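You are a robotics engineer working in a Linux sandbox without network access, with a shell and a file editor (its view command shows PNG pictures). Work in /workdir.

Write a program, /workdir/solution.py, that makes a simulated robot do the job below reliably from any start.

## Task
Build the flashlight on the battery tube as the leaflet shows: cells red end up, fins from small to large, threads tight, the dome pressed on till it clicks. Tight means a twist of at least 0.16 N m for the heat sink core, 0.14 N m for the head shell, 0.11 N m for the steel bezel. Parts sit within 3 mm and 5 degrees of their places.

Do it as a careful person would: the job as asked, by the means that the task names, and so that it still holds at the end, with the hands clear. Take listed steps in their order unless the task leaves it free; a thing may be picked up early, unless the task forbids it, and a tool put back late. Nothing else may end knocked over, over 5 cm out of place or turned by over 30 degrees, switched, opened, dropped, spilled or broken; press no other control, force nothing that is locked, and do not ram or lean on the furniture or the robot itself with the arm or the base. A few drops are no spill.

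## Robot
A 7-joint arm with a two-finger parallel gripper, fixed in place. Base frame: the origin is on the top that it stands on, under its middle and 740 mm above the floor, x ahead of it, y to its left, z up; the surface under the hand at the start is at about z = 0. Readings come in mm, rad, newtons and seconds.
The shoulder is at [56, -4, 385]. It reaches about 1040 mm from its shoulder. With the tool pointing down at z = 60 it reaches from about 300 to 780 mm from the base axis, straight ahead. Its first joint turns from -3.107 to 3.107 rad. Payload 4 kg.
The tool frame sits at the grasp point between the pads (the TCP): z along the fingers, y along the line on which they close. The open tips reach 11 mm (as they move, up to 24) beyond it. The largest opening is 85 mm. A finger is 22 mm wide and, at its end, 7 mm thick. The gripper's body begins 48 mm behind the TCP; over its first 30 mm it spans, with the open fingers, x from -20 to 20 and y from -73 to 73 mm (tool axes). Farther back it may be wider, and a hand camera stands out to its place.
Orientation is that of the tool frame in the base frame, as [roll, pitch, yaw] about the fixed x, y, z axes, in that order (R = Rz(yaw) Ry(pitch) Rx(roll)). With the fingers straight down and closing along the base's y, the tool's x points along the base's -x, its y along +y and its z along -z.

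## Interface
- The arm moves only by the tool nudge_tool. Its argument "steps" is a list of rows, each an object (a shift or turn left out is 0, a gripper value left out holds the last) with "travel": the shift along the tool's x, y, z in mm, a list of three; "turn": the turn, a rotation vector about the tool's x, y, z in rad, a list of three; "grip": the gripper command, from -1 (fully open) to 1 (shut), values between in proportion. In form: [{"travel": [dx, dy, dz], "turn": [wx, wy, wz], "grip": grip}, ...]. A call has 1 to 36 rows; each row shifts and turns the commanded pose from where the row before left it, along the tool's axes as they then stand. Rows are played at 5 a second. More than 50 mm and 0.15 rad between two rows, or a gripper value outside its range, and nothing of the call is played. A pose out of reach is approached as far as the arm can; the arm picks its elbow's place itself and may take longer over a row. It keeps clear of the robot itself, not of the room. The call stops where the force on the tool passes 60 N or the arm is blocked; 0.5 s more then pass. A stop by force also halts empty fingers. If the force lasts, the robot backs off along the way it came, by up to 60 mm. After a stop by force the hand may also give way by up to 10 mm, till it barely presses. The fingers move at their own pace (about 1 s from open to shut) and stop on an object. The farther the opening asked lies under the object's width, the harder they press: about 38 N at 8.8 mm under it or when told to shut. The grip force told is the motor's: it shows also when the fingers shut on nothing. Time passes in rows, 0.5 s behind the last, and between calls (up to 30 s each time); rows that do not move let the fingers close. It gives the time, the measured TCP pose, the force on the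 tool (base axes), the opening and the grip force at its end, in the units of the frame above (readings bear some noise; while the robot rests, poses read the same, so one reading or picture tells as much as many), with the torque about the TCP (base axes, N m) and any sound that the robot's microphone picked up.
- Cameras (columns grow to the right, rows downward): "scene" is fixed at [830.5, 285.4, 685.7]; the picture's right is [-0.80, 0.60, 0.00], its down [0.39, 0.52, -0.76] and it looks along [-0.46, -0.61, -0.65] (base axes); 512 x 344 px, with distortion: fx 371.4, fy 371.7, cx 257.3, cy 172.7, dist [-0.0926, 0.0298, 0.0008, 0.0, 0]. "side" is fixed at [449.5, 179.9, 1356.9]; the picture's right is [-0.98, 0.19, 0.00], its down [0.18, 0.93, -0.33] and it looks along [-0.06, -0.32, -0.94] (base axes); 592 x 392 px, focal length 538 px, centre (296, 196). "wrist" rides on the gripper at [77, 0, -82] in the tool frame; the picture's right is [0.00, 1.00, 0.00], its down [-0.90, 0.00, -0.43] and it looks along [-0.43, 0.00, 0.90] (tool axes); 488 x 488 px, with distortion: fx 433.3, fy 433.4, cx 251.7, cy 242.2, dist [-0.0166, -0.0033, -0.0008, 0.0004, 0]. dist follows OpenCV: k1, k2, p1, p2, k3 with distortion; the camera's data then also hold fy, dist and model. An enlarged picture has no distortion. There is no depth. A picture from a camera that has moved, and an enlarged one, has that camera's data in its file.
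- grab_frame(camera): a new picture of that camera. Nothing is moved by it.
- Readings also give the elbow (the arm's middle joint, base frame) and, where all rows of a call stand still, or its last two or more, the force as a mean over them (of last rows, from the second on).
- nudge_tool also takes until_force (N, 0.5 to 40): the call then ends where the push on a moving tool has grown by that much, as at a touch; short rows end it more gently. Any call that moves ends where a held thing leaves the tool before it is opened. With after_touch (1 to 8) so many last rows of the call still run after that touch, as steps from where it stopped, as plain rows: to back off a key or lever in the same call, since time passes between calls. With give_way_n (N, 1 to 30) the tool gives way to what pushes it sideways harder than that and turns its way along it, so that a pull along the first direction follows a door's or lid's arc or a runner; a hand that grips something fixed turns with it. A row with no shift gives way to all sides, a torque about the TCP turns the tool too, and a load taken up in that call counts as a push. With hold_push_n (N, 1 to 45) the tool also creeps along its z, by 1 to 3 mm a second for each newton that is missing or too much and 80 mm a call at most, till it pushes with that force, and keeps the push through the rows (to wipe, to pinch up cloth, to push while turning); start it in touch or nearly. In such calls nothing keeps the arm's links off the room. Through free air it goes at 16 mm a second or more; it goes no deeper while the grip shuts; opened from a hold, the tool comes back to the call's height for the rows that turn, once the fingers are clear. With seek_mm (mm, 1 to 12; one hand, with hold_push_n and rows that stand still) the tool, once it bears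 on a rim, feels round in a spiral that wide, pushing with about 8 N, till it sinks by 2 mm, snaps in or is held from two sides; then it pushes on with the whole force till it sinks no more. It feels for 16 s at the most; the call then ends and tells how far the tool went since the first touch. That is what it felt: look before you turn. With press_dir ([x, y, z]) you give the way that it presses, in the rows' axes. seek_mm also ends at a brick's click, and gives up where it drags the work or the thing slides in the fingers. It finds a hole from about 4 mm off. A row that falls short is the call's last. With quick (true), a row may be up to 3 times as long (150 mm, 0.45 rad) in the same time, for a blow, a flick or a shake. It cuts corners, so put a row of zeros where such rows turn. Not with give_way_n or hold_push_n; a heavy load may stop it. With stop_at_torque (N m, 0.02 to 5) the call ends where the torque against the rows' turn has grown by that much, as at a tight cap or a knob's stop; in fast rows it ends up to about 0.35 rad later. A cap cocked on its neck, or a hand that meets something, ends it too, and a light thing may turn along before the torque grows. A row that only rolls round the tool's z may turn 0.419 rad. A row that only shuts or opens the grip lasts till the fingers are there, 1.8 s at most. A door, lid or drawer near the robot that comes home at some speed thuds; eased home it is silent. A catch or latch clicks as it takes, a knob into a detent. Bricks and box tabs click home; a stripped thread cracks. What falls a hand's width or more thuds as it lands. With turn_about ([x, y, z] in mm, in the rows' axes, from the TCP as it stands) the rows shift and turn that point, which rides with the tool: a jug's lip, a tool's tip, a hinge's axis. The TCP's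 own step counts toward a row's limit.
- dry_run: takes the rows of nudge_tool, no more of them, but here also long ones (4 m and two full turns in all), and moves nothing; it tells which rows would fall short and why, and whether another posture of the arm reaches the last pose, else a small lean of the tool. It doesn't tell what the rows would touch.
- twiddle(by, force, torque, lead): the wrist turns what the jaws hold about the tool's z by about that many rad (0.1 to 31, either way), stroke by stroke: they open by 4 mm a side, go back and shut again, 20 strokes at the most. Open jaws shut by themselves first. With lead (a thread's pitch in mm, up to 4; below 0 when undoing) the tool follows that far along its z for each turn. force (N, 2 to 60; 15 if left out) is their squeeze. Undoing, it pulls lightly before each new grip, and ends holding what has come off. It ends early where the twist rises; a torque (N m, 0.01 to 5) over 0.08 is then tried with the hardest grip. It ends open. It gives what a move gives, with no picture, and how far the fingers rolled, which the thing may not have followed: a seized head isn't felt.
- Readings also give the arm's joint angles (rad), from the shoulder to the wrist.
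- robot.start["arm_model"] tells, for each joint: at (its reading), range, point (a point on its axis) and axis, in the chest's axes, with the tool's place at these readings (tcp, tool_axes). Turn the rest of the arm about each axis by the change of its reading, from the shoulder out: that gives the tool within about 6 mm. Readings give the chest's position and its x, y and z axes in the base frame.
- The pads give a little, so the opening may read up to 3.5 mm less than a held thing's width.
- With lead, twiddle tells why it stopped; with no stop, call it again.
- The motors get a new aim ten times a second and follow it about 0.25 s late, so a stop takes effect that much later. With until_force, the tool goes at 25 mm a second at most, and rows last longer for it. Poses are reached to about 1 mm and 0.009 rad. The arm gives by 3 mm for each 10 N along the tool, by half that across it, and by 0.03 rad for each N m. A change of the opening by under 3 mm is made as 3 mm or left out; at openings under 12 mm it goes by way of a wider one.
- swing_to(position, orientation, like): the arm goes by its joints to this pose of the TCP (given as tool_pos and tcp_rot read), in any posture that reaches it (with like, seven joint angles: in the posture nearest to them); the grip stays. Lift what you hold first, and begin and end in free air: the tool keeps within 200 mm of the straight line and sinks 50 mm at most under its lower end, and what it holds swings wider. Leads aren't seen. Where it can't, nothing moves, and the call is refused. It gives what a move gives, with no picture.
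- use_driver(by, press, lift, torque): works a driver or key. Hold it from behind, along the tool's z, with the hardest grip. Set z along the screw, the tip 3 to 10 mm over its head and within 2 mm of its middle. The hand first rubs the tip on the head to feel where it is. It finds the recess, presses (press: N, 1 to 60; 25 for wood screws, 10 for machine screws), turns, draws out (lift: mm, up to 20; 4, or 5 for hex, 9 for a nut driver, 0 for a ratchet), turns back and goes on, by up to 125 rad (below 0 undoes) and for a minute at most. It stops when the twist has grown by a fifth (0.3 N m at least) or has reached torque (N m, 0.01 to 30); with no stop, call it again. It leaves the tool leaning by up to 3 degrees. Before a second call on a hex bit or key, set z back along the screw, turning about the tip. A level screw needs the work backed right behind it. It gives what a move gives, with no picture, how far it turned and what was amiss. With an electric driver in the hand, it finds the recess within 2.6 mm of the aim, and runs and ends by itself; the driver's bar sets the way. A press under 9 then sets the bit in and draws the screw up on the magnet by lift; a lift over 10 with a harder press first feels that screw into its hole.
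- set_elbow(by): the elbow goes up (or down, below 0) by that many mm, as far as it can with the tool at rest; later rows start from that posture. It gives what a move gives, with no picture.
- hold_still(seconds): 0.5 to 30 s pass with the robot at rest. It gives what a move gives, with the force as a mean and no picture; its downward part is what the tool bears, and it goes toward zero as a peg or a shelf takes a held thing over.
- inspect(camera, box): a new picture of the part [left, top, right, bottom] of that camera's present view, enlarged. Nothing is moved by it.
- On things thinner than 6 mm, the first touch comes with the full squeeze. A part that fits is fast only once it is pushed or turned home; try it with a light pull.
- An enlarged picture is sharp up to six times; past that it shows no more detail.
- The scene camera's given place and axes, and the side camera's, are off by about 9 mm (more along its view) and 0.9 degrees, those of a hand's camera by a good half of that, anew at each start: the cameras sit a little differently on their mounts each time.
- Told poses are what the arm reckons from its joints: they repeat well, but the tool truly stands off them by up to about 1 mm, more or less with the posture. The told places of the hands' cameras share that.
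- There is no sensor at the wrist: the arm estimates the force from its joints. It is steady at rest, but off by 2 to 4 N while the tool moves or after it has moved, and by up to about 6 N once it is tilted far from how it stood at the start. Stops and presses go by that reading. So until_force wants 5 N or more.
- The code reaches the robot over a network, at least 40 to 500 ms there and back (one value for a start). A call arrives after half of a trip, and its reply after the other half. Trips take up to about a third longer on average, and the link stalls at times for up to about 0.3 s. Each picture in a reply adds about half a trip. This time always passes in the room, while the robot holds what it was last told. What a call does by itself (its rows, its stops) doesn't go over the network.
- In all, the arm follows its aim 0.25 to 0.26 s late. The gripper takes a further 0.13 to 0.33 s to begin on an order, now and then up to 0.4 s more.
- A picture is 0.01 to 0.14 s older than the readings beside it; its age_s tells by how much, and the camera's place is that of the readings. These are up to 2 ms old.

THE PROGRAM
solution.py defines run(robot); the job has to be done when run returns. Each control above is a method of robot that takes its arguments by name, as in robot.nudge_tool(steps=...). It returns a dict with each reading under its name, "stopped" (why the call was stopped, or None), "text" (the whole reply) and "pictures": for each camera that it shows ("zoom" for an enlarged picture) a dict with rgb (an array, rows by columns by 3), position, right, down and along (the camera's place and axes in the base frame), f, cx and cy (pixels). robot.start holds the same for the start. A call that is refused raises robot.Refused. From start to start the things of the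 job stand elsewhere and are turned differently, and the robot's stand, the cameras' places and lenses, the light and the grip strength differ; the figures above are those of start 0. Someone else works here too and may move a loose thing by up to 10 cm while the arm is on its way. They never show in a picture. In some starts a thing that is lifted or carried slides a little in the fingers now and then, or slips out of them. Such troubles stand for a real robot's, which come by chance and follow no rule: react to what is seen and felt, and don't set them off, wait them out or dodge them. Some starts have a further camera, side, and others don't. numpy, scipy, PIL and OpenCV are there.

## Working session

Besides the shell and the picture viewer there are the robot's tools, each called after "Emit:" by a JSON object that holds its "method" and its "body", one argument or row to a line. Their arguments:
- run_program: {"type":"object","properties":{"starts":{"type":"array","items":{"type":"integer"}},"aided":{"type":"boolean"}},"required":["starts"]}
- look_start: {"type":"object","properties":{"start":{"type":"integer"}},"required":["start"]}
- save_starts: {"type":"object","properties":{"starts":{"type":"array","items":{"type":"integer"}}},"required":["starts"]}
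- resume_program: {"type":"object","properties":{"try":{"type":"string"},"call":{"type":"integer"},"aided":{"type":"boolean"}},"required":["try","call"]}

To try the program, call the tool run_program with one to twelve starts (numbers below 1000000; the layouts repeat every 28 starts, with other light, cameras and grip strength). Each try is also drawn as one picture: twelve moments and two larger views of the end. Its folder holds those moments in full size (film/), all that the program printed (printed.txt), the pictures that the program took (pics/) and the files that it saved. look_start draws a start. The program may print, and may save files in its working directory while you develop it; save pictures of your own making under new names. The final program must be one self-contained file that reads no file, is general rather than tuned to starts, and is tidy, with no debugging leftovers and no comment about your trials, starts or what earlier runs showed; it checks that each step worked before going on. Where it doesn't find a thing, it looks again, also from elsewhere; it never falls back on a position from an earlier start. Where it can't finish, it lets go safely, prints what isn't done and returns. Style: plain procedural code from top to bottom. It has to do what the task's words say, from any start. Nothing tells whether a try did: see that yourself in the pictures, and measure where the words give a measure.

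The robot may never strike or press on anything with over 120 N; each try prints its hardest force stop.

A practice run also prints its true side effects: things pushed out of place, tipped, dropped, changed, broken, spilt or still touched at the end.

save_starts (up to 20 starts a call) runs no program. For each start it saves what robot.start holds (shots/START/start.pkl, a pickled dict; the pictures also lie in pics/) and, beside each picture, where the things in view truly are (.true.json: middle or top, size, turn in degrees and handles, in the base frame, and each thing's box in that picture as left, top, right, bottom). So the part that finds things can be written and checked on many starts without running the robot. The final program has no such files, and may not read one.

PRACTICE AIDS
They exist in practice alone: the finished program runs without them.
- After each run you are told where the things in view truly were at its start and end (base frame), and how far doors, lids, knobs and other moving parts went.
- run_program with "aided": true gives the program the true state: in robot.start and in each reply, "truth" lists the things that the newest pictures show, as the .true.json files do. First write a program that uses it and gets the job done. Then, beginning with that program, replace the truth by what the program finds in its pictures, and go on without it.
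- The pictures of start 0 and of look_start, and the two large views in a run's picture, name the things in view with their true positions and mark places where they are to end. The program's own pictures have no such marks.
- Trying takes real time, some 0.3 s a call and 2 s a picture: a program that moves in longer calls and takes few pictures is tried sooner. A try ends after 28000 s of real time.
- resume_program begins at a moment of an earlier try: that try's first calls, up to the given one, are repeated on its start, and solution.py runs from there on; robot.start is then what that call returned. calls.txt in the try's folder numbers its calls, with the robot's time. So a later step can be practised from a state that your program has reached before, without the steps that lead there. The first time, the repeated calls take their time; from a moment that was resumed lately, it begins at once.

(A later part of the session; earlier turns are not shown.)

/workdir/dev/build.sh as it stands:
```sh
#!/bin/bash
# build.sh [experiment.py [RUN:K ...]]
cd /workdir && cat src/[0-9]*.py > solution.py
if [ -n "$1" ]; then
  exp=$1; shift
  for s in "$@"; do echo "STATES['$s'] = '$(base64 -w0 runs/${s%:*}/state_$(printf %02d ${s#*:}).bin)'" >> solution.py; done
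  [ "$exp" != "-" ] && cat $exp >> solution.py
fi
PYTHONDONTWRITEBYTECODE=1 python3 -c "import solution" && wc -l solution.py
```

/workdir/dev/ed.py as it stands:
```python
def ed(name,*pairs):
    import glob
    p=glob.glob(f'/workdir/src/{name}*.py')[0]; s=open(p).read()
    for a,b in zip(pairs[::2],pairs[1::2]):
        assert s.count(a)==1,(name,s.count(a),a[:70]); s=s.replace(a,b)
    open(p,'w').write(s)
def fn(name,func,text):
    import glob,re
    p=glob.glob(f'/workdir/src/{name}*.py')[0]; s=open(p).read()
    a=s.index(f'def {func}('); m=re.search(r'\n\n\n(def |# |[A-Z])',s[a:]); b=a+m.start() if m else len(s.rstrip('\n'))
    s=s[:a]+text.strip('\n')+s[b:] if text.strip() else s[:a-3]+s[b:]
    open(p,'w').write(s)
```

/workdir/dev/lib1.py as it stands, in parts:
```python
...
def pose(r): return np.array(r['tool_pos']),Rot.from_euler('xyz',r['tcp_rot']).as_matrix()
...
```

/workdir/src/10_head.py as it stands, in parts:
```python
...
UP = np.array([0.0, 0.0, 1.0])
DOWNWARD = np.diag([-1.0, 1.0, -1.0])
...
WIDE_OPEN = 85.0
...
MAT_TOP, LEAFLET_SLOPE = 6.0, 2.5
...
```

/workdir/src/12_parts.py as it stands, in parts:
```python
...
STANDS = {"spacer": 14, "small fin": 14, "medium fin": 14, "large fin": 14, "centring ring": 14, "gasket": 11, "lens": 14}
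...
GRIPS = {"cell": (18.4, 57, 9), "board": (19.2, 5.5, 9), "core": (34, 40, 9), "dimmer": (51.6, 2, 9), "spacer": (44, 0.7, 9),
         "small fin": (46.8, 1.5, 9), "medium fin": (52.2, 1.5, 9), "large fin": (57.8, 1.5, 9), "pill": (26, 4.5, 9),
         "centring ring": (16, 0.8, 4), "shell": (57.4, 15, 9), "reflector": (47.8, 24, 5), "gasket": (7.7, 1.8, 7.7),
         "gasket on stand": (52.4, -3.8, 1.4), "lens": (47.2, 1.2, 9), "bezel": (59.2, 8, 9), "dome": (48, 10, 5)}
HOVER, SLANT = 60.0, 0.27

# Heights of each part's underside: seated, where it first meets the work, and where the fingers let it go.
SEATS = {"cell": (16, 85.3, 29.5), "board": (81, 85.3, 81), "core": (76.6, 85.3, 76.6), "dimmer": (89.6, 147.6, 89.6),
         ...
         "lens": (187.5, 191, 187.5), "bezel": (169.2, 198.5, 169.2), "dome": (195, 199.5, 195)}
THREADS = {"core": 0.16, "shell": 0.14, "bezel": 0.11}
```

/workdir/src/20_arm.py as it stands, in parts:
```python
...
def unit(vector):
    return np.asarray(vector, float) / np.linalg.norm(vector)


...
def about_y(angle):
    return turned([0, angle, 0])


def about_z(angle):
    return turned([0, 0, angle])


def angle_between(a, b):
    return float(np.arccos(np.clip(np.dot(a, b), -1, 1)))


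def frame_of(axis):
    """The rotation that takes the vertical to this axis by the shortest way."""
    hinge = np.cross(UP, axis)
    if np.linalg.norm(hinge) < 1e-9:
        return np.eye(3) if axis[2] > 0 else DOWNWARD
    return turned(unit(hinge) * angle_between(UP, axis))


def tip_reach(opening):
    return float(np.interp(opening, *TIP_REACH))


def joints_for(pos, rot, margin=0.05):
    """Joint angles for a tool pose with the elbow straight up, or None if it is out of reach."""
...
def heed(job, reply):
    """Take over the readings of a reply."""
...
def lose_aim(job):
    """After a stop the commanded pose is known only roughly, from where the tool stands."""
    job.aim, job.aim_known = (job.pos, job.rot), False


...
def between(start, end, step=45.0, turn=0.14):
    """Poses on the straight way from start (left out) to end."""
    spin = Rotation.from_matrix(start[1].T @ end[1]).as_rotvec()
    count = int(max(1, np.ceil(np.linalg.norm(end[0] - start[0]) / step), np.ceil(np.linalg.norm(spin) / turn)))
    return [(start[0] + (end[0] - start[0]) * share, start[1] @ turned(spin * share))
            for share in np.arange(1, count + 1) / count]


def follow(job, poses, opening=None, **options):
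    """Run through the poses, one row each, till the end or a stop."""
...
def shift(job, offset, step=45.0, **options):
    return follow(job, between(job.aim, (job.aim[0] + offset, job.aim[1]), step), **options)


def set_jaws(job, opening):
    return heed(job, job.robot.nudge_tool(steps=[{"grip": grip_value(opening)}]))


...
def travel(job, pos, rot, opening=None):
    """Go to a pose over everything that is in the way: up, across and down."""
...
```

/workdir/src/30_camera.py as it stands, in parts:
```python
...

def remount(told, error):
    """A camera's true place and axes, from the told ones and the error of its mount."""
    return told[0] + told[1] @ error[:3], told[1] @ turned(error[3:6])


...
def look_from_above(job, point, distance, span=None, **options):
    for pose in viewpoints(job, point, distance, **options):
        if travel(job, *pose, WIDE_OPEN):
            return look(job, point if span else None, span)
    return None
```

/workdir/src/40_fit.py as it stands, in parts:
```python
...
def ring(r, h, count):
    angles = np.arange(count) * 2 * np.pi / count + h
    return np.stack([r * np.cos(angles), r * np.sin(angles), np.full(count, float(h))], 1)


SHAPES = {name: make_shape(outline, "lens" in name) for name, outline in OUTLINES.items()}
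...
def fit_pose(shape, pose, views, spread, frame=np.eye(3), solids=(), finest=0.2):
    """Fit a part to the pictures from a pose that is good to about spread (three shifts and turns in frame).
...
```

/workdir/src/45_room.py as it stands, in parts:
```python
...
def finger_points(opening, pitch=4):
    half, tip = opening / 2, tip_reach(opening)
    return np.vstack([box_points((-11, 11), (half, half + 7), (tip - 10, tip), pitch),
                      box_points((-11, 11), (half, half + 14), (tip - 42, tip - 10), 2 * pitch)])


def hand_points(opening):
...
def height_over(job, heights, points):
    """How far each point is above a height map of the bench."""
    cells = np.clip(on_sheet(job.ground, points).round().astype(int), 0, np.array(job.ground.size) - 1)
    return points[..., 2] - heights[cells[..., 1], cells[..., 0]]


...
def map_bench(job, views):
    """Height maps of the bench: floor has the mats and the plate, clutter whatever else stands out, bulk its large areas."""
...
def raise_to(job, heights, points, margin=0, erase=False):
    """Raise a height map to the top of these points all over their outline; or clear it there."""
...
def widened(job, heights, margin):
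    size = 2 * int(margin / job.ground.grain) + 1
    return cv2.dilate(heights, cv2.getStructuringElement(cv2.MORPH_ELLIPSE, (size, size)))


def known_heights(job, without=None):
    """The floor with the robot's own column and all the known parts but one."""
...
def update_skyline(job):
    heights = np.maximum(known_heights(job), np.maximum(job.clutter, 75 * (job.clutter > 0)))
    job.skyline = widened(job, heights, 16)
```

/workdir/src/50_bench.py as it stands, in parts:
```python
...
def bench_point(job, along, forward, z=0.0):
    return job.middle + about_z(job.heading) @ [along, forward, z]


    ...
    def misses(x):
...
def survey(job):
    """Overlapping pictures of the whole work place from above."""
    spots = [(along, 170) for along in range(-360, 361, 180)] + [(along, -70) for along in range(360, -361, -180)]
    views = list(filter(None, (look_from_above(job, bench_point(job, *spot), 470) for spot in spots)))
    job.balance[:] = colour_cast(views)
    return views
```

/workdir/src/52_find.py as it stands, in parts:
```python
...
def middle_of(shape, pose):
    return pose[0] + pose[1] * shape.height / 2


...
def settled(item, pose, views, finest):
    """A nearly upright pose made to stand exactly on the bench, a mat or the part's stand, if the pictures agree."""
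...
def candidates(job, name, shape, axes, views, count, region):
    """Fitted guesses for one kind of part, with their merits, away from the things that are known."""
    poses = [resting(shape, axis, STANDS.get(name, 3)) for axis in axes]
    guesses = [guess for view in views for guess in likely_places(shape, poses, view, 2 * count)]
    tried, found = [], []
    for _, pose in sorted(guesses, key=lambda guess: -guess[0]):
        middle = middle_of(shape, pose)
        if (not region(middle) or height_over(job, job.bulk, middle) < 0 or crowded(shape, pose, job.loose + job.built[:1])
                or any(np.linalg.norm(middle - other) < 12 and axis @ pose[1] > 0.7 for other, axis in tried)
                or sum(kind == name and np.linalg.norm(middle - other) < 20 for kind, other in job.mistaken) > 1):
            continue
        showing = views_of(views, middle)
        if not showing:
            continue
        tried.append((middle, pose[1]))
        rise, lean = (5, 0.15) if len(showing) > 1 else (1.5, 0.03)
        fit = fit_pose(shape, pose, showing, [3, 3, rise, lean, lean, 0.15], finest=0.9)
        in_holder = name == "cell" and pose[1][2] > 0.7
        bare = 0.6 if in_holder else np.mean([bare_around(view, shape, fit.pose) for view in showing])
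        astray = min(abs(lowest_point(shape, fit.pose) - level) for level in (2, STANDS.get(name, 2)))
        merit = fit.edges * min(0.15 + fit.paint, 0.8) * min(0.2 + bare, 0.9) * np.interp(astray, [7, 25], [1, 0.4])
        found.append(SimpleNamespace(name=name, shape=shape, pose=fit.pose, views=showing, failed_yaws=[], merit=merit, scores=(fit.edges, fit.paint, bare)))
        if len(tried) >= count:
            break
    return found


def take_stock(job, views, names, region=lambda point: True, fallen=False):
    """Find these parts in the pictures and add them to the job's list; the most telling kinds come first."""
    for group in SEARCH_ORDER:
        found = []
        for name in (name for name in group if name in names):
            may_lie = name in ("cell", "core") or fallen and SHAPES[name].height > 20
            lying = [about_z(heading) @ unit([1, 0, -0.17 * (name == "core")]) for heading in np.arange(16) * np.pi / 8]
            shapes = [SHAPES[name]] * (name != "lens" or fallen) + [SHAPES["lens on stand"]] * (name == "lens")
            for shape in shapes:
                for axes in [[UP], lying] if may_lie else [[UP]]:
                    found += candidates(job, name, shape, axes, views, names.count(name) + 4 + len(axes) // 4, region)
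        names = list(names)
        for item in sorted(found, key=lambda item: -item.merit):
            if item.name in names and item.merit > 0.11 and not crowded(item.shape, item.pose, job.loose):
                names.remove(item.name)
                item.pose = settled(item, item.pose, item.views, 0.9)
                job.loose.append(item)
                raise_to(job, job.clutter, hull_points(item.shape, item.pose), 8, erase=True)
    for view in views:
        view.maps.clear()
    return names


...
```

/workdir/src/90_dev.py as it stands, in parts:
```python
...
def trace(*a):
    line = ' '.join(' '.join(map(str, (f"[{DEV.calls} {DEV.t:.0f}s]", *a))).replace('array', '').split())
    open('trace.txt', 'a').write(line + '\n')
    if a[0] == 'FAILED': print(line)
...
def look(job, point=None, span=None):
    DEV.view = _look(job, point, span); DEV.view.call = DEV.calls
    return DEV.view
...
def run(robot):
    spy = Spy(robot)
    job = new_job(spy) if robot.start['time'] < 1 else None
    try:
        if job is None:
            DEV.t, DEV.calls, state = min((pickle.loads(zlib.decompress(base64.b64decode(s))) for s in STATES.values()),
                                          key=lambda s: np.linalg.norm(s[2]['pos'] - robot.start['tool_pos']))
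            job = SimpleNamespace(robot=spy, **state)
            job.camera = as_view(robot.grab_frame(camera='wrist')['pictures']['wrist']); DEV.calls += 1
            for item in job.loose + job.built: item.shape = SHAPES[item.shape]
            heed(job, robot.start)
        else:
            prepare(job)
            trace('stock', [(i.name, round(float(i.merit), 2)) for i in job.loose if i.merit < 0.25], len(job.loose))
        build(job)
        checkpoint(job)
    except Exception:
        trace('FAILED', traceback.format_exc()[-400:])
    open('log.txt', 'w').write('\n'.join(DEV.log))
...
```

```bash
cd /workdir && cat > src/60_grasp.py <<'E'


# ---------------------------------------------------------------- taking hold of a part

def grip_for(item):
    return "gasket on stand" if item.name == "gasket" and 9 < middle_of(item.shape, item.pose)[2] - 4 < 22 else item.name


def grasp_pose(item, grasp):
    """The tool pose that has the part's axis between the pads, pitched against the fingers.

    Steep pitches take the part from its side. The soft gasket is taken by its wall instead.
    """
    width, height, _ = GRIPS[grasp.grip]
    origin, axis = item.pose
    hinge = unit(np.cross(UP, axis)) if abs(axis[2]) < 0.9999 else about_z(np.arctan2(origin[1], origin[0])) @ [0, 1, 0]
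    rot = np.column_stack([np.cross(hinge, axis), hinge, axis]) @ about_z(grasp.yaw) @ DOWNWARD @ about_y(grasp.pitch)
    if grasp.side is None:
        anchor = np.array([np.clip(-30 * grasp.pitch, -7, 7), wall_offset(grasp.grip), tip_reach(width)])
        height += (11 - abs(anchor[0])) * abs(np.sin(grasp.pitch))
    else:
        share, sink = grasp.side
        anchor = np.array([0, 0, tip_reach(width) - (sink - 11 * np.cos(grasp.pitch)) / np.sin(grasp.pitch)])
        height = share * item.shape.height
    return origin + height * axis - rot @ anchor, rot


def wall_offset(grip):
    return SHAPES[grip].radius - GRIPS[grip][0] / 2 if grip == "gasket" else 0


def way_out(rot):
    """The steepest direction in which the open fingers come away from a part."""
    return unit(UP - rot[:, 1] * rot[2, 1])


def hindrance(job, maps, points):
    """A cost for how deep and how closely these points come to the things on the bench."""
    return sum(weight * np.clip(0.5 - height_over(job, heights, points).min(), 0, 12) for weight, heights in maps)


def hindrance_maps(job, without=None):
    known = known_heights(job, without)
    return [(3.0, known), (0.5, widened(job, known, 4)), (0.1, widened(job, known, 10)),
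            (0.3, job.clutter), (0.05, widened(job, job.clutter, 10))]


def grasp_styles(item, grip):
    """The ways to take a part, as (cost, pitch, side); side is the share of its length and the tips' depth past its axis."""
    if grip == "gasket":
        return [(0, 0, None)]
    styles = [(3 * abs(pitch) + 2 * (abs(pitch) > SLANT), pitch, None) for pitch in np.radians([0, 7, -7, 14, -14, 22, -22, 32, -32, 45, -45])]
    if item.shape.height > 20:
        deep = min(GRIPS[grip][0] / 2 - 2.5, 14.5)
        styles += [(3 * pitch + 2 + 3 * abs(share - 0.6) + 3 * (sink < deep), pitch, (share, sink))
                   for pitch in np.radians([58, 68, 78, 88]) for share in (0.6, 0.45, 0.8) for sink in (deep, 2.8) if sink > 11 * np.cos(pitch)]
    return styles


def plan_grasp(job, item):
    """The best grasp of a part, straight from above wherever that can be done; None if there is none."""
    maps, grip = hindrance_maps(job, item), grip_for(item)
    width, grasps = GRIPS[grip][0], []
    for opening in (width + 18, width + 8):
        points = np.vstack([finger_points(opening), finger_points(width), hand_points(opening)])
        for cost, pitch, side in grasp_styles(item, grip):
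            for yaw in np.arange(24) * np.pi / 12:
                grasp = SimpleNamespace(grip=grip, yaw=yaw, pitch=pitch, side=side, opening=opening)
                pos, rot = grasp_pose(item, grasp)
                if rot[2, 2] > -0.45 or abs(rot[2, 1]) > 0.6:
                    continue
                joints = [joints_for(pos + rise * way_out(rot), rot, 0.08) for rise in (0, HOVER)]
                if joints[0] is None or joints[1] is None:
                    continue
                tried = sum(np.linalg.norm(pos - other) < 6 and abs(rot[:, 1] @ closing) > 0.95 for other, closing in item.misses)
                grasp.cost = (cost + hindrance(job, maps, pos + points @ rot.T) + 3 * abs(rot[2, 1]) + 2 * (1 + rot[2, 2])
                              + 0.1 * abs(joints[0][6]) + 0.6 * (opening < width + 18) + 2.5 * tried)
                grasps.append(grasp)
    return min(grasps, key=lambda grasp: grasp.cost, default=None)


def look_at(job, shape, pose):
    return look(job, middle_of(shape, pose), 2 * np.hypot(shape.radius, shape.height / 2) + 30)


def stack_near(job, pose):
    """The built parts as solids, where they may hide a part in this pose."""
    return [(item.shape, item.pose) for item in job.built] if np.linalg.norm((pose[0] - job.tube)[:2]) < 30 else []


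def measure(job, item):
    """Measure a loose part from close by; False if it is no longer there."""
    view = look_at(job, item.shape, item.pose)
    for spread in ([3, 3, 1, 0.04, 0.04, 0.04], [4, 4, 4, 0.2, 0.2, 0.2]):
        fit = fit_pose(item.shape, item.pose, [view], spread, solids=stack_near(job, item.pose), finest=0.3)
        moved = np.linalg.norm(middle_of(item.shape, fit.pose) - middle_of(item.shape, item.pose))
        trace("measure", item.name, round(fit.edges, 2), round(fit.paint, 2), round(moved, 1))
        if fit.edges > 0.5 and fit.paint > 0.2 and moved < 10:
            if item.views and moved < 4:
                fit = fit_pose(item.shape, fit.pose, [view] + item.views, [1, 1, 1.5, 0.05, 0.05, 0.05], finest=0.3)
                forget_maps(item.views)
            item.pose = settled(item, fit.pose, [view], 0.2)
            return True
    return False


def held_pose(job):
    origin, axis = job.held.in_hand
    return job.pos + job.rot @ origin, job.rot @ axis


def lower(job, lengths, direction=-UP, force=7):
    """Feel forward by rows of these lengths; gives why the move was stopped, if it was."""
    poses = [(job.aim[0] + direction * length, job.aim[1]) for length in np.cumsum(lengths)]
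    return follow(job, poses, until_force=force)["stopped"]


def let_go(job):
    """Open the jaws a little and draw them off the part."""
    set_jaws(job, min(job.opening + 12, WIDE_OPEN))
    job.held = None
    shift(job, HOVER * way_out(job.rot), 20)


def close_on(job, item, grasp):
    """From over a measured part, go down round it and shut the jaws; False if that fails."""
    grasp.yaw = min(np.arange(72) * np.pi / 36,
                    key=lambda yaw: np.abs(grasp_pose(item, SimpleNamespace(**dict(vars(grasp), yaw=yaw)))[1] - job.aim[1]).sum())
    pos, rot = grasp_pose(item, grasp)
    out, (width, _, squeeze) = way_out(rot), GRIPS[grasp.grip]
    item.misses.append((pos, rot[:, 1]))
    follow(job, between(job.aim, (pos + (HOVER - 15) * out, rot)))
    touched = lower(job, [5] * 6 + [3] * 4, -out, 8)
    miss = pos - job.pos
    if not touched and not lower(job, [np.linalg.norm(miss) / 3] * 3, unit(miss), 8):
        set_jaws(job, width - squeeze)
        trace("closed", job.opening, width, job.pos - pos)
        if -min(4.5, squeeze - 0.5) < job.opening - width < 2.5:
            return True
        set_jaws(job, grasp.opening)
    trace("missed", touched, job.pos - pos)
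    shift(job, HOVER * out, 20)
    return False


def pick_up(job, item):
    """Try once to take a loose part and lift it; False if it is no longer where it was thought to be."""
    grasp = plan_grasp(job, item)
    if grasp is None:
        return False
    pos, rot = grasp_pose(item, grasp)
    if not travel(job, pos + HOVER * way_out(rot), rot, grasp.opening):
        item.misses.append((pos, rot[:, 1]))
        return True
    planned = item.pose
    if not measure(job, item):
        return False
    trace("grasp", item.name, item.pose, np.round([grasp.cost, grasp.yaw, grasp.pitch, grasp.opening], 2), grasp.side)
    changed = angle_between(planned[1], item.pose[1]) > 0.15 or np.linalg.norm(planned[0] - item.pose[0]) > 7
    if changed or grip_for(item) != grasp.grip or not close_on(job, item, grasp):
        return True
    note_stand(job, item)
    if grasp.grip == "gasket on stand":
        whisk_off(job, item)
        return True
    origin, axis = job.rot.T @ (item.pose[0] - job.pos), job.rot.T @ item.pose[1]
    item.in_hand = (np.array([origin[0], wall_offset(grasp.grip), origin[2]]), unit(axis * [1, 0, 1]))
    item.shape, item.views, item.misses, item.gripped, job.held = SHAPES[item.name], [], [], job.opening, item
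    job.loose.remove(item)
    update_skyline(job)
    follow(job, [(job.aim[0] + rise * UP, job.aim[1]) for rise in (2, 5, 10, 16, 24, 36, 50)])
    return True


def note_stand(job, item):
    """The stand that a part leaves behind is in the way from now on."""
    if item.pose[0][2] == STANDS.get(item.name):
        raise_to(job, job.clutter, item.pose[0] + ring(item.shape.radius, 6, 16))


def whisk_off(job, item):
    """Move the gasket from its stand to a flat place near by, where its wall can be pinched.

    Held across, it soon gives way, so this is one low, brisk move with the lightest grip.
    """
    maps, (start, rot) = hindrance_maps(job, item)[:3], job.aim
    clutter = job.clutter.copy()
    raise_to(job, clutter, item.pose[0] + ring(32, 0, 16), erase=True)
    points = np.vstack([finger_points(job.opening + 12, 8), hand_points(job.opening), (item.pose[0] - start + ring(26, 0, 16)) @ rot]) @ rot.T
    spots = [item.pose[0] * [1, 1, 0] + offset for distance in (70, 85, 100, 120, 150, 190) for offset in ring(distance, 0, 24)]
    options = []
    for cost, place in free_places(job, spots, 32):
        across, drop = (place - item.pose[0]) * [1, 1, 0], place[2] + 5.5 - item.pose[0][2]
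        for lift in (14, 30, 46):
            way = [start + across * share + lift * UP for share in np.linspace(0, 1, 8)] + [start + across + drop * UP]
            if all(joints_for(pos, rot, 0.02) is not None for pos in way):
                swept = np.vstack([pos + points for pos in way])
                options.append((cost + hindrance(job, maps + [(1, clutter), (1, job.clutter)][:1], swept)
                                + hindrance(job, [(1, job.clutter)], way[-1] + points) + lift / 20 + np.linalg.norm(across) / 50, place, way))
    if not options:
        raise RuntimeError("there is no free place for the gasket")
    cost, place, way = min(options, key=lambda option: option[0])
    stopped = follow(job, [(way[0], rot)] * 2 + between((way[0], rot), (way[-2], rot)) + [(way[-2], rot), (way[-1], rot)])["stopped"]
    trace("whisked", cost, place, way[-2] - start, job.opening, stopped)
    if not stopped:
        item.pose = (place, UP)
    item.views, item.misses = [], []
    let_go(job)
    update_skyline(job)


def still_holding(job):
    return job.opening > job.held.gripped - 2.5


def check_hold(job):
    """Measure how the part sits in the fingers; False if it is not seen there."""
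    item = job.held
    view = look_at(job, item.shape, held_pose(job))
    pos, rot = view.tool
    best = SimpleNamespace(edges=0)
    for spread in ([1, 0.3, 0.6, 0.01, 0.03, 0], [3, 0.5, 3, 0.03, 0.2, 0], [6, 1, 6, 0.06, 0.4, 0]):
        fit = fit_pose(item.shape, (pos + rot @ item.in_hand[0], rot @ item.in_hand[1]), [view], spread, rot)
        trace("in hand", item.name, rot.T @ (fit.pose[0] - pos) - item.in_hand[0], rot.T @ fit.pose[1], round(fit.edges, 2), round(fit.paint, 2))
        if fit.edges > best.edges + 0.04:
            best = fit
        if best.edges > 0.6:
            break
    if best.edges > 0.42:
        item.in_hand = (rot.T @ (best.pose[0] - pos), rot.T @ best.pose[1])
    return best.edges > 0.42


def upright_pose(job, place, yaw):
    """The tool pose that stands the held part upright on this place."""
    origin, axis = job.held.in_hand
    rot = about_z(yaw) @ DOWNWARD @ frame_of(-axis).T
    return place - rot @ origin, rot


def plan_placing(job, places):
    """The best of these places for the held part, and the hand's yaw there; None if none is in reach."""
    maps = hindrance_maps(job)
    points = np.vstack([finger_points(job.opening + 12, 8), hand_points(job.opening + 12)])
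    options = []
    for extra, place in places:
        for yaw in np.arange(24) * np.pi / 12:
            pos, rot = upright_pose(job, place, yaw)
            joints = [joints_for(pos + rise * UP, rot, 0.1) for rise in (0, HOVER + 20)]
            if joints[0] is not None and joints[1] is not None:
                cost = extra + hindrance(job, maps, pos + points @ rot.T) + 0.1 * np.abs(joints[0] - job.joints).sum() + 0.1 * abs(joints[0][6])
                options.append((cost, place, yaw))
    return min(options, key=lambda option: option[0])[1:] if options else None


def free_places(job, spots, radius):
    """Those spots that are level and empty and that the hand reaches from straight above, each with a cost."""
    heights, places = np.maximum(known_heights(job), job.clutter), []
    discs = [np.vstack([ring(r, 0, 32) for r in np.arange(reach, 0, -8)]) for reach in (radius, radius + 30)]
    for spot in spots:
        near, wide = (-height_over(job, heights, spot + disc) for disc in discs)
        if np.ptp(near) == 0 and near[0] <= MAT_TOP and all(joints_for(spot + z * UP, DOWNWARD, 0.1) is not None for z in (20, 100)):
            places.append((0.02 * np.ptp(wide) + abs(np.linalg.norm(spot) - 480) / 200, spot + near[0] * UP))
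    return sorted(places, key=lambda entry: entry[0])[:40]


def stand_up(job):
    """Stand the held part on a free place, so that it can be taken afresh from straight above."""
    item = job.held
    spots = [bench_point(job, along, forward) for along in range(-300, 361, 30) for forward in range(-60, 241, 30)]
    plan = plan_placing(job, free_places(job, spots, 45))
    if plan is None:
        raise RuntimeError(f"there is no free place for the {item.name}")
    place, yaw = plan
    if not travel(job, *upright_pose(job, place + 25 * UP, yaw)) or not still_holding(job):
        return
    check_hold(job)
    follow(job, between(job.aim, upright_pose(job, place + 12 * UP, yaw), 10, 0.06), until_force=8)
    lower(job, [2] * 4 + [1] * 12, force=6)
    item.pose = (held_pose(job)[0] * [1, 1, 0] + place[2] * UP, UP)
    trace("stood", item.name, held_pose(job), place)
    let_go(job)
    job.loose.append(item)
    update_skyline(job)


def search(job, name, near):
    """Look for a part that is not where it was: round that place first, then all over the bench."""
    trace("search", name, near)
    if near is not None:
        spots = [near * [1, 1, 0] + about_z(job.heading) @ [along, 0, 0] for along in (-50, 50)]
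        views = list(filter(None, (look_from_above(job, spot, 430) for spot in spots)))
        if not take_stock(job, views, [name], lambda point: np.linalg.norm((point - near)[:2]) < 170, fallen=True):
            return
    names = [name] + [item.name for item in job.loose]
    views = survey(job)
    job.loose = []
    map_bench(job, views)
    take_stock(job, views, take_stock(job, views, names), fallen=True)


def fetch(job, name, near):
    """Get a part of this kind into the fingers, pointing along them; near is where one went missing."""
    for _ in range(12):
        items = [item for item in job.loose if item.name == name]
        if job.held and not still_holding(job):
            job.held, near = None, job.pos
            set_jaws(job, WIDE_OPEN)
        elif job.held and abs(job.held.in_hand[1][0]) < (0.1 if name in THREADS else SLANT):
            return
        elif job.held:
            stand_up(job)
        elif not items or near is not None:
            search(job, name, near)
            update_skyline(job)
            near = None
        else:
            item = max(items, key=lambda item: item.pose[0][2] - 20 * len(item.misses) + 40 * item.pose[1][2])
            if not pick_up(job, item):
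                job.loose.remove(item)
                near = middle_of(item.shape, item.pose)
                job.mistaken.append((name, near))
    raise RuntimeError(f"the {name} could not be picked up")
E
cat > src/70_build.py <<'E'


# ---------------------------------------------------------------- building

def line_up(job, place):
    """Bring the held part's underside over the place; the arm misses small moves, so it sinks as it corrects."""
    for _ in range(4):
        miss = (place - held_pose(job)[0]) * [1, 1, 0]
        if np.linalg.norm(miss) < 0.45:
            break
        shift(job, miss - UP)


def insert(job, name, seat):
    """Lower the held part to where it is let go or screwed on; False if it does not get there."""
    entry, stop = SEATS[name][1], seat[2] + SEATS[name][2] - SEATS[name][0]
    over = seat * [1, 1, 0] + entry * UP
    plan = plan_placing(job, [(0, over + 10 * UP)])
    if not plan or not travel(job, *upright_pose(job, over + 22 * UP, plan[1])) or not still_holding(job) or not check_hold(job):
        return False
    if abs(job.held.in_hand[1][0]) > (0.12 if name in THREADS else SLANT + 0.1):
        return False
    follow(job, between(job.aim, upright_pose(job, over + 10 * UP, plan[1]), 10, 0.06))
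    line_up(job, over)
    trace("lined up", name, held_pose(job)[0] - over, held_pose(job)[1])
    depth = held_pose(job)[0][2] - stop + 2
    slide = max(entry - stop - 9, 0)
    first, count = int(min(depth - slide, held_pose(job)[0][2] - entry + 5)), int(np.ceil(slide / 4))
    stopped = lower(job, [1] * first + [slide / max(count, 1)] * count + [1] * int(round(depth - slide - first)), force=6)
    trace("lowered", name, bool(stopped), held_pose(job)[0] - seat, held_pose(job)[0][2] - stop)
    if stopped and still_holding(job) and held_pose(job)[0][2] > stop + 2:
        heed(job, job.robot.nudge_tool(steps=[{}] * 2, hold_push_n=10, seek_mm=3))
        lose_aim(job)
        trace("sought", held_pose(job)[0] - seat, held_pose(job)[0][2] - stop)
    if still_holding(job) and held_pose(job)[0][2] > stop + 2:
        shift(job, (entry + 20 - held_pose(job)[0][2]) * UP, 5)
        return False
    return True


def screw_tight(job, name):
    """Turn the part down till it is tight; False if the twist never rises."""
    for _ in range(4):
        reply = heed(job, job.robot.twiddle(by=25, force=25, torque=THREADS[name] * 1.5, lead=1.5))
        lose_aim(job)
        trace("twiddle", reply["stopped"], reply.get("fingers rolled"), reply.get("strokes"), job.pos)
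        if reply["stopped"]:
            return "torque" in reply["stopped"]
    return False


def press_dome(job, seat):
    """Press on the dome's top with shut fingers; True once it has clicked."""
    top = seat + SHAPES["dome"].height * UP
    set_jaws(job, 0)
    follow(job, between(job.aim, (top + (tip_reach(0) + 12) * UP, about_z(np.arctan2(*-job.rot[1::-1, 0])) @ DOWNWARD), 20))
    for force in (10, 15, 15, 10):
        reply = follow(job, [(job.aim[0] - depth * UP, job.aim[1]) for depth in np.arange(1, 22)], until_force=force)
        trace("press", job.pos - top - tip_reach(0) * UP, reply["force"], reply["stopped"])
        if "click" in reply["text"]:
            break
    shift(job, HOVER * UP, 20)
    set_jaws(job, 60)
    return "click" in reply["text"]


def inspect_seat(job, name, seat):
    """The pose of a part on or over its seat; None if it is not seen there."""
    shape = SHAPES[name]
    view = look_at(job, shape, (seat, UP))
    fit = fit_pose(shape, (seat, UP), [view], [0.7, 0.7, 4, 0.04, 0.04, 0.04], solids=stack_near(job, (seat, UP)))
    trace("seat", name, fit.pose[0] - seat, fit.pose[0][2], fit.pose[1], round(fit.edges, 2), round(fit.paint, 2))


def fit_part(job, name, seat):
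    for attempt in range(6):
        fetch(job, name, None)
        if insert(job, name, seat):
            break
        if attempt % 2 and still_holding(job):
            stand_up(job)
    else:
        raise RuntimeError(f"the {name} could not be fitted")
    if name in THREADS:
        trace("tight", screw_tight(job, name))
    let_go(job)
    if name == "dome":
        inspect_seat(job, name, seat)
        trace("clicked", press_dome(job, seat))
    inspect_seat(job, name, seat)
    job.built.append(SimpleNamespace(name=name, shape=SHAPES[name], pose=(seat, UP)))
    update_skyline(job)
E
dev/py - <<'E'
from ed import *
ed('60','maps + [(1, clutter), (1, job.clutter)][:1], swept','maps + [(1, clutter)], swept')
ed('52','failed_yaws=[]','misses=[]','''    for view in views:
        view.maps.clear()
    return names
''','''    forget_maps(views)
    return names
''')
ed('30','def remount(','''def forget_maps(views):
    for view in views:
        view.maps.clear()


def remount(''')
s=open('src/12_parts.py').read(); a=s.index('# Heights of each'); b=s.index('THREADS =')
open('src/12_parts.py','w').write(s[:a]+'''# Heights of each part's underside: seated, where it first meets the work, and where the hand can lower it no further.
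SEATS = {"cell": (16, 85.3, 31.5), "board": (81, 85.3, 81), "core": (76.6, 85.3, 81.9), "dimmer": (89.6, 147.6, 89.6),
         "spacer": (99.6, 147.6, 99.6), "small fin": (104.6, 147.6, 104.6), "medium fin": (117.6, 147.6, 117.6),
         "large fin": (130.6, 147.6, 130.6), "pill": (143.2, 147.6, 143.2), "centring ring": (154.2, 157.7, 154.2),
         "shell": (139.4, 159, 144.7), "reflector": (154.1, 177.6, 154.1), "gasket": (183.1, 186.4, 183.1),
         "lens": (187.8, 191.1, 189.9), "bezel": (169.4, 198.8, 174.7), "dome": (195.4, 199.4, 198)}
'''+s[b:])
ed('90',"    for item in job.loose + job.built: item.shape = SHAPES[item.shape]\n    heed(job, robot.start); lose","    for item in job.loose + job.built: item.shape = SHAPES[item.shape]; item.misses = []\n    heed(job, robot.start); lose")
E
dev/build.sh
```

```text
1532 solution.py
```

Emit:
{"method": "run_program", "body": {
  "starts": [14,3,4,20]
}}

```text
start 14: the program ran to its end; ended at 1208 s after 534 calls; force stops 0; side effects: none; picture: runs/026_start14/film.png
truly, at the start (base frame, mm): yellow cell middle [433.0, -271.0, 33.0], turned 2.0 degrees; yellow cell middle [403.0, -330.0, 38.0], turned -143.0 degrees; yellow cell middle [348.0, -248.0, 33.0], turned 25.0 degrees; driver board middle [367.0, -89.0, 7.0], turned -137.0 degrees; dimmer ring middle [551.0, -258.0, 11.0], turned -172.0 degrees; spacer ring middle [706.0, -154.0, 17.0], turned -172.0 degrees; small copper fin middle [634.0, -246.0, 18.0], turned -172.0 degrees; spacer ring middle [717.0, -235.0, 17.0], turned -172.0 degrees; medium copper fin middle [645.0, -328.0, 18.0], turned -172.0 degrees; spacer ring middle [729.0, -316.0, 17.0], turned -172.0 degrees; large copper fin middle [622.0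, -165.0, 18.0], turned -172.0 degrees; led pill middle [352.0, -11.0, 7.0], turned -2.0 degrees; reflector middle [-42.0, -231.0, 16.0], turned 125.0 degrees; glow gasket middle [185.0, -233.0, 15.0], turned -180.0 degrees; domed lens middle [185.0, -151.0, 19.0], turned -180.0 degrees; heat sink core middle [562.0, -339.0, 42.0], turned -172.0 degrees
truly, at the end (base frame, mm): yellow cell middle [388.0, -173.0, 49.0], turned 3.0 degrees; yellow cell middle [406.0, -183.0, 49.0], turned -135.0 degrees; yellow cell middle [406.0, -162.0, 49.0], turned 25.0 degrees; driver board middle [400.0, -173.0, 88.0], turned -139.0 degrees; dimmer ring middle [401.0, -173.0, 95.0], turned -179.0 degrees; spacer ring middle [400.0, -173.0, 115.0], turned 165.0 degrees; small copper fin middle [400.0, -173.0, 109.0], turned 171.0 degrees; spacer ring middle [400.0, -172.0, 102.0], turned 177.0 degrees; medium copper fin middle [400.0, -173.0, 122.0], turned -177.0 degrees; spacer ring middle [400.0, -173.0, 128.0], turned -179.0 degrees; large copper fin middle [400.0, -173.0, 135.0], turned 172.0 degrees; led pill middle [400.0, -173.0, 150.0], turned -30.0 degrees; reflector middle [400.0, -173.0, 170.0], turned -153.0 degrees; glow gasket middle [400.0, -173.0, 187.0], turned -149.0 degrees; domed lens middle [401.0, -173.0, 193.0], turned -159.0 degrees; heat sink core middle [400.0, -173.0, 112.0], turned -171.0 degrees

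start 3: the program ran to its end; ended at 1088 s after 517 calls; force stops 0; side effects: none; picture: runs/026_start3/film.png
truly, at the start (base frame, mm): yellow cell middle [460.0, -253.0, 38.0], turned -169.0 degrees; yellow cell middle [474.0, -358.0, 33.0], turned 145.0 degrees; yellow cell middle [-44.0, -275.0, 33.0], turned -176.0 degrees; driver board middle [533.0, -28.0, 11.0], turned 112.0 degrees; dimmer ring middle [550.0, -129.0, 11.0], turned -97.0 degrees; spacer ring middle [734.0, -52.0, 17.0], turned -172.0 degrees; small copper fin middle [662.0, -145.0, 18.0], turned -172.0 degrees; spacer ring middle [746.0, -133.0, 17.0], turned -172.0 degrees; medium copper fin middle [674.0, -226.0, 18.0], turned -172.0 degrees; spacer ring middle [757.0, -215.0, 17.0], turned -172.0 degrees; large copper fin middle [651.0, -64.0, 18.0], turned -172.0 degrees; led pill middle [451.0, -50.0, 7.0], turned 3.0 degrees; reflector middle [366.0, 1.0, 16.0], turned -42.0 degrees; glow gasket middle [185.0, -233.0, 15.0], turned 180.0 degrees; domed lens middle [185.0, -151.0, 19.0], turned 180.0 degrees; heat sink core middle [568.0, -222.0, 29.0], turned -103.0 degrees
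truly, at the end (base frame, mm): yellow cell middle [406.0, -163.0, 49.0], turned -176.0 degrees; yellow cell middle [406.0, -183.0, 49.0], turned 155.0 degrees; yellow cell middle [388.0, -173.0, 49.0], turned -84.0 degrees; driver board middle [401.0, -173.0, 88.0], turned 3.0 degrees; dimmer ring middle [401.0, -173.0, 95.0], turned -116.0 degrees; spacer ring middle [400.0, -173.0, 128.0], turned 162.0 degrees; small copper fin middle [400.0, -173.0, 109.0], turned 169.0 degrees; spacer ring middle [401.0, -173.0, 115.0], turned 167.0 degrees; medium copper fin middle [400.0, -173.0, 122.0], turned 177.0 degrees; spacer ring middle [401.0, -173.0, 102.0], turned 166.0 degrees; large copper fin middle [400.0, -173.0, 135.0], turned 164.0 degrees; led pill middle [400.0, -173.0, 150.0], turned -22.0 degrees; reflector middle [400.0, -173.0, 170.0], turned -78.0 degrees; glow gasket middle [400.0, -173.0, 187.0], turned -152.0 degrees; domed lens middle [400.0, -173.0, 193.0], turned -161.0 degrees; heat sink core middle [400.0, -173.0, 112.0], turned 124.0 degrees

start 4: the program ran to its end; ended at 292 s after 155 calls; force stops 0; side effects: th cell1 is still touched; picture: runs/026_start4/film.png
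truly, at the start (base frame, mm): yellow cell middle [448.0, -347.0, 38.0], turned 179.0 degrees; yellow cell middle [364.0, -401.0, 19.0], turned -153.0 degrees; yellow cell middle [147.0, -466.0, 33.0], turned 124.0 degrees; driver board middle [527.0, -183.0, 13.0], turned -76.0 degrees; dimmer ring middle [589.0, -103.0, 5.0], turned -85.0 degrees; spacer ring middle [699.0, -201.0, 17.0], turned -180.0 degrees; small copper fin middle [615.0, -283.0, 18.0], turned -180.0 degrees; spacer ring middle [699.0, -283.0, 17.0], turned -180.0 degrees; medium copper fin middle [615.0, -365.0, 18.0], turned -180.0 degrees; spacer ring middle [699.0, -365.0, 17.0], turned -180.0 degrees; large copper fin middle [615.0, -201.0, 18.0], turned -180.0 degrees; led pill middle [127.0, -342.0, 13.0], turned -159.0 degrees; centring ring middle [269.0, -283.0, 17.0], turned -180.0 degrees; reflector middle [289.0, -203.0, 22.0], turned 169.0 degrees; glow gasket middle [185.0, -283.0, 15.0], turned -180.0 degrees; domed lens middle [185.0, -201.0, 19.0], turned -180.0 degrees
truly, at the end (base frame, mm): yellow cell middle [406.0, -213.0, 49.0], turned -178.0 degrees; yellow cell middle [364.0, -399.0, 59.0], turned 180.0 degrees; yellow cell middle [389.0, -223.0, 49.0], turned -110.0 degrees; driver board middle [527.0, -183.0, 13.0], turned -76.0 degrees; dimmer ring middle [589.0, -103.0, 5.0], turned -85.0 degrees; spacer ring middle [699.0, -201.0, 17.0], turned -180.0 degrees; small copper fin middle [615.0, -283.0, 18.0], turned -180.0 degrees; spacer ring middle [699.0, -283.0, 17.0], turned -180.0 degrees; medium copper fin middle [615.0, -365.0, 18.0], turned -180.0 degrees; spacer ring middle [699.0, -365.0, 17.0], turned -180.0 degrees; large copper fin middle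 [615.0, -201.0, 18.0], turned -180.0 degrees; led pill middle [127.0, -342.0, 13.0], turned -159.0 degrees; centring ring middle [269.0, -283.0, 17.0], turned -180.0 degrees; reflector middle [289.0, -203.0, 22.0], turned 169.0 degrees; glow gasket middle [185.0, -283.0, 15.0], turned -180.0 degrees; domed lens middle [185.0, -201.0, 19.0], turned -180.0 degrees
[155 291s] FAILED , line 1513, in run build(job) ~~~~~^^^^^ File "solution.py", line 1453, in build fit_part(job, name, seat) ~~~~~~~~^^^^^^^^^^^^^^^^^ File "solution.py", line 1407, in fit_part fetch(job, name, None) ~~~~~^^^^^^^^^^^^^^^^^ File "solution.py", line 1330, in fetch raise RuntimeError(f"the {name} could not be picked up") RuntimeError: the cell could not be picked up

start 20: the program ran to its end; ended at 486 s after 242 calls; force stops 0; side effects: none; picture: runs/026_start20/film.png
truly, at the start (base frame, mm): yellow cell middle [356.0, -363.0, 33.0], turned 98.0 degrees; yellow cell middle [281.0, -346.0, 33.0], turned 8.0 degrees; yellow cell middle [231.0, -331.0, 9.0], turned 8.0 degrees; driver board middle [357.0, -63.0, 7.0], turned 28.0 degrees; dimmer ring middle [290.0, -166.0, 5.0], turned 14.0 degrees; spacer ring middle [599.0, -251.0, 17.0], turned 180.0 degrees; small copper fin middle [515.0, -333.0, 18.0], turned -180.0 degrees; spacer ring middle [599.0, -333.0, 17.0], turned 180.0 degrees; medium copper fin middle [515.0, -415.0, 18.0], turned -180.0 degrees; spacer ring middle [599.0, -415.0, 17.0], turned 180.0 degrees; large copper fin middle [515.0, -251.0, 18.0], turned -180.0 degrees; led pill middle [0.0, -452.0, 13.0], turned -151.0 degrees; centring ring middle [169.0, -333.0, 17.0], turned -180.0 degrees; reflector middle [77.0, -156.0,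 16.0], turned 23.0 degrees; glow gasket middle [85.0, -333.0, 15.0], turned -180.0 degrees; domed lens middle [85.0, -251.0, 19.0], turned -180.0 degrees
truly, at the end (base frame, mm): yellow cell middle [306.0, -263.0, 49.0], turned 104.0 degrees; yellow cell middle [306.0, -284.0, 49.0], turned 10.0 degrees; yellow cell middle [289.0, -274.0, 49.0], turned -156.0 degrees; driver board middle [300.0, -274.0, 88.0], turned -7.0 degrees; dimmer ring middle [290.0, -166.0, 5.0], turned 14.0 degrees; spacer ring middle [599.0, -251.0, 17.0], turned 180.0 degrees; small copper fin middle [515.0, -333.0, 18.0], turned -180.0 degrees; spacer ring middle [599.0, -333.0, 17.0], turned 180.0 degrees; medium copper fin middle [515.0, -415.0, 18.0], turned -180.0 degrees; spacer ring middle [599.0, -415.0, 17.0], turned 180.0 degrees; large copper fin middle [515.0, -251.0, 18.0], turned -180.0 degrees; led pill middle [0.0, -452.0, 13.0], turned -151.0 degrees; centring ring middle [169.0, -333.0, 17.0], turned 180.0 degrees; reflector middle [77.0, -156.0, 16.0], turned 23.0 degrees; glow gasket middle [85.0, -333.0, 15.0], turned -180.0 degrees; domed lens middle [85.0, -251.0, 19.0], turned -180.0 degrees
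[242 486s] FAILED Traceback (most recent call last): File "solution.py", line 1513, in run build(job) ~~~~~^^^^^ File "solution.py", line 1453, in build fit_part(job, name, seat) ~~~~~~~~^^^^^^^^^^^^^^^^^ File "solution.py", line 1413, in fit_part raise RuntimeError(f"the {name} could not be fitted") RuntimeError: the core could not be fitted
```

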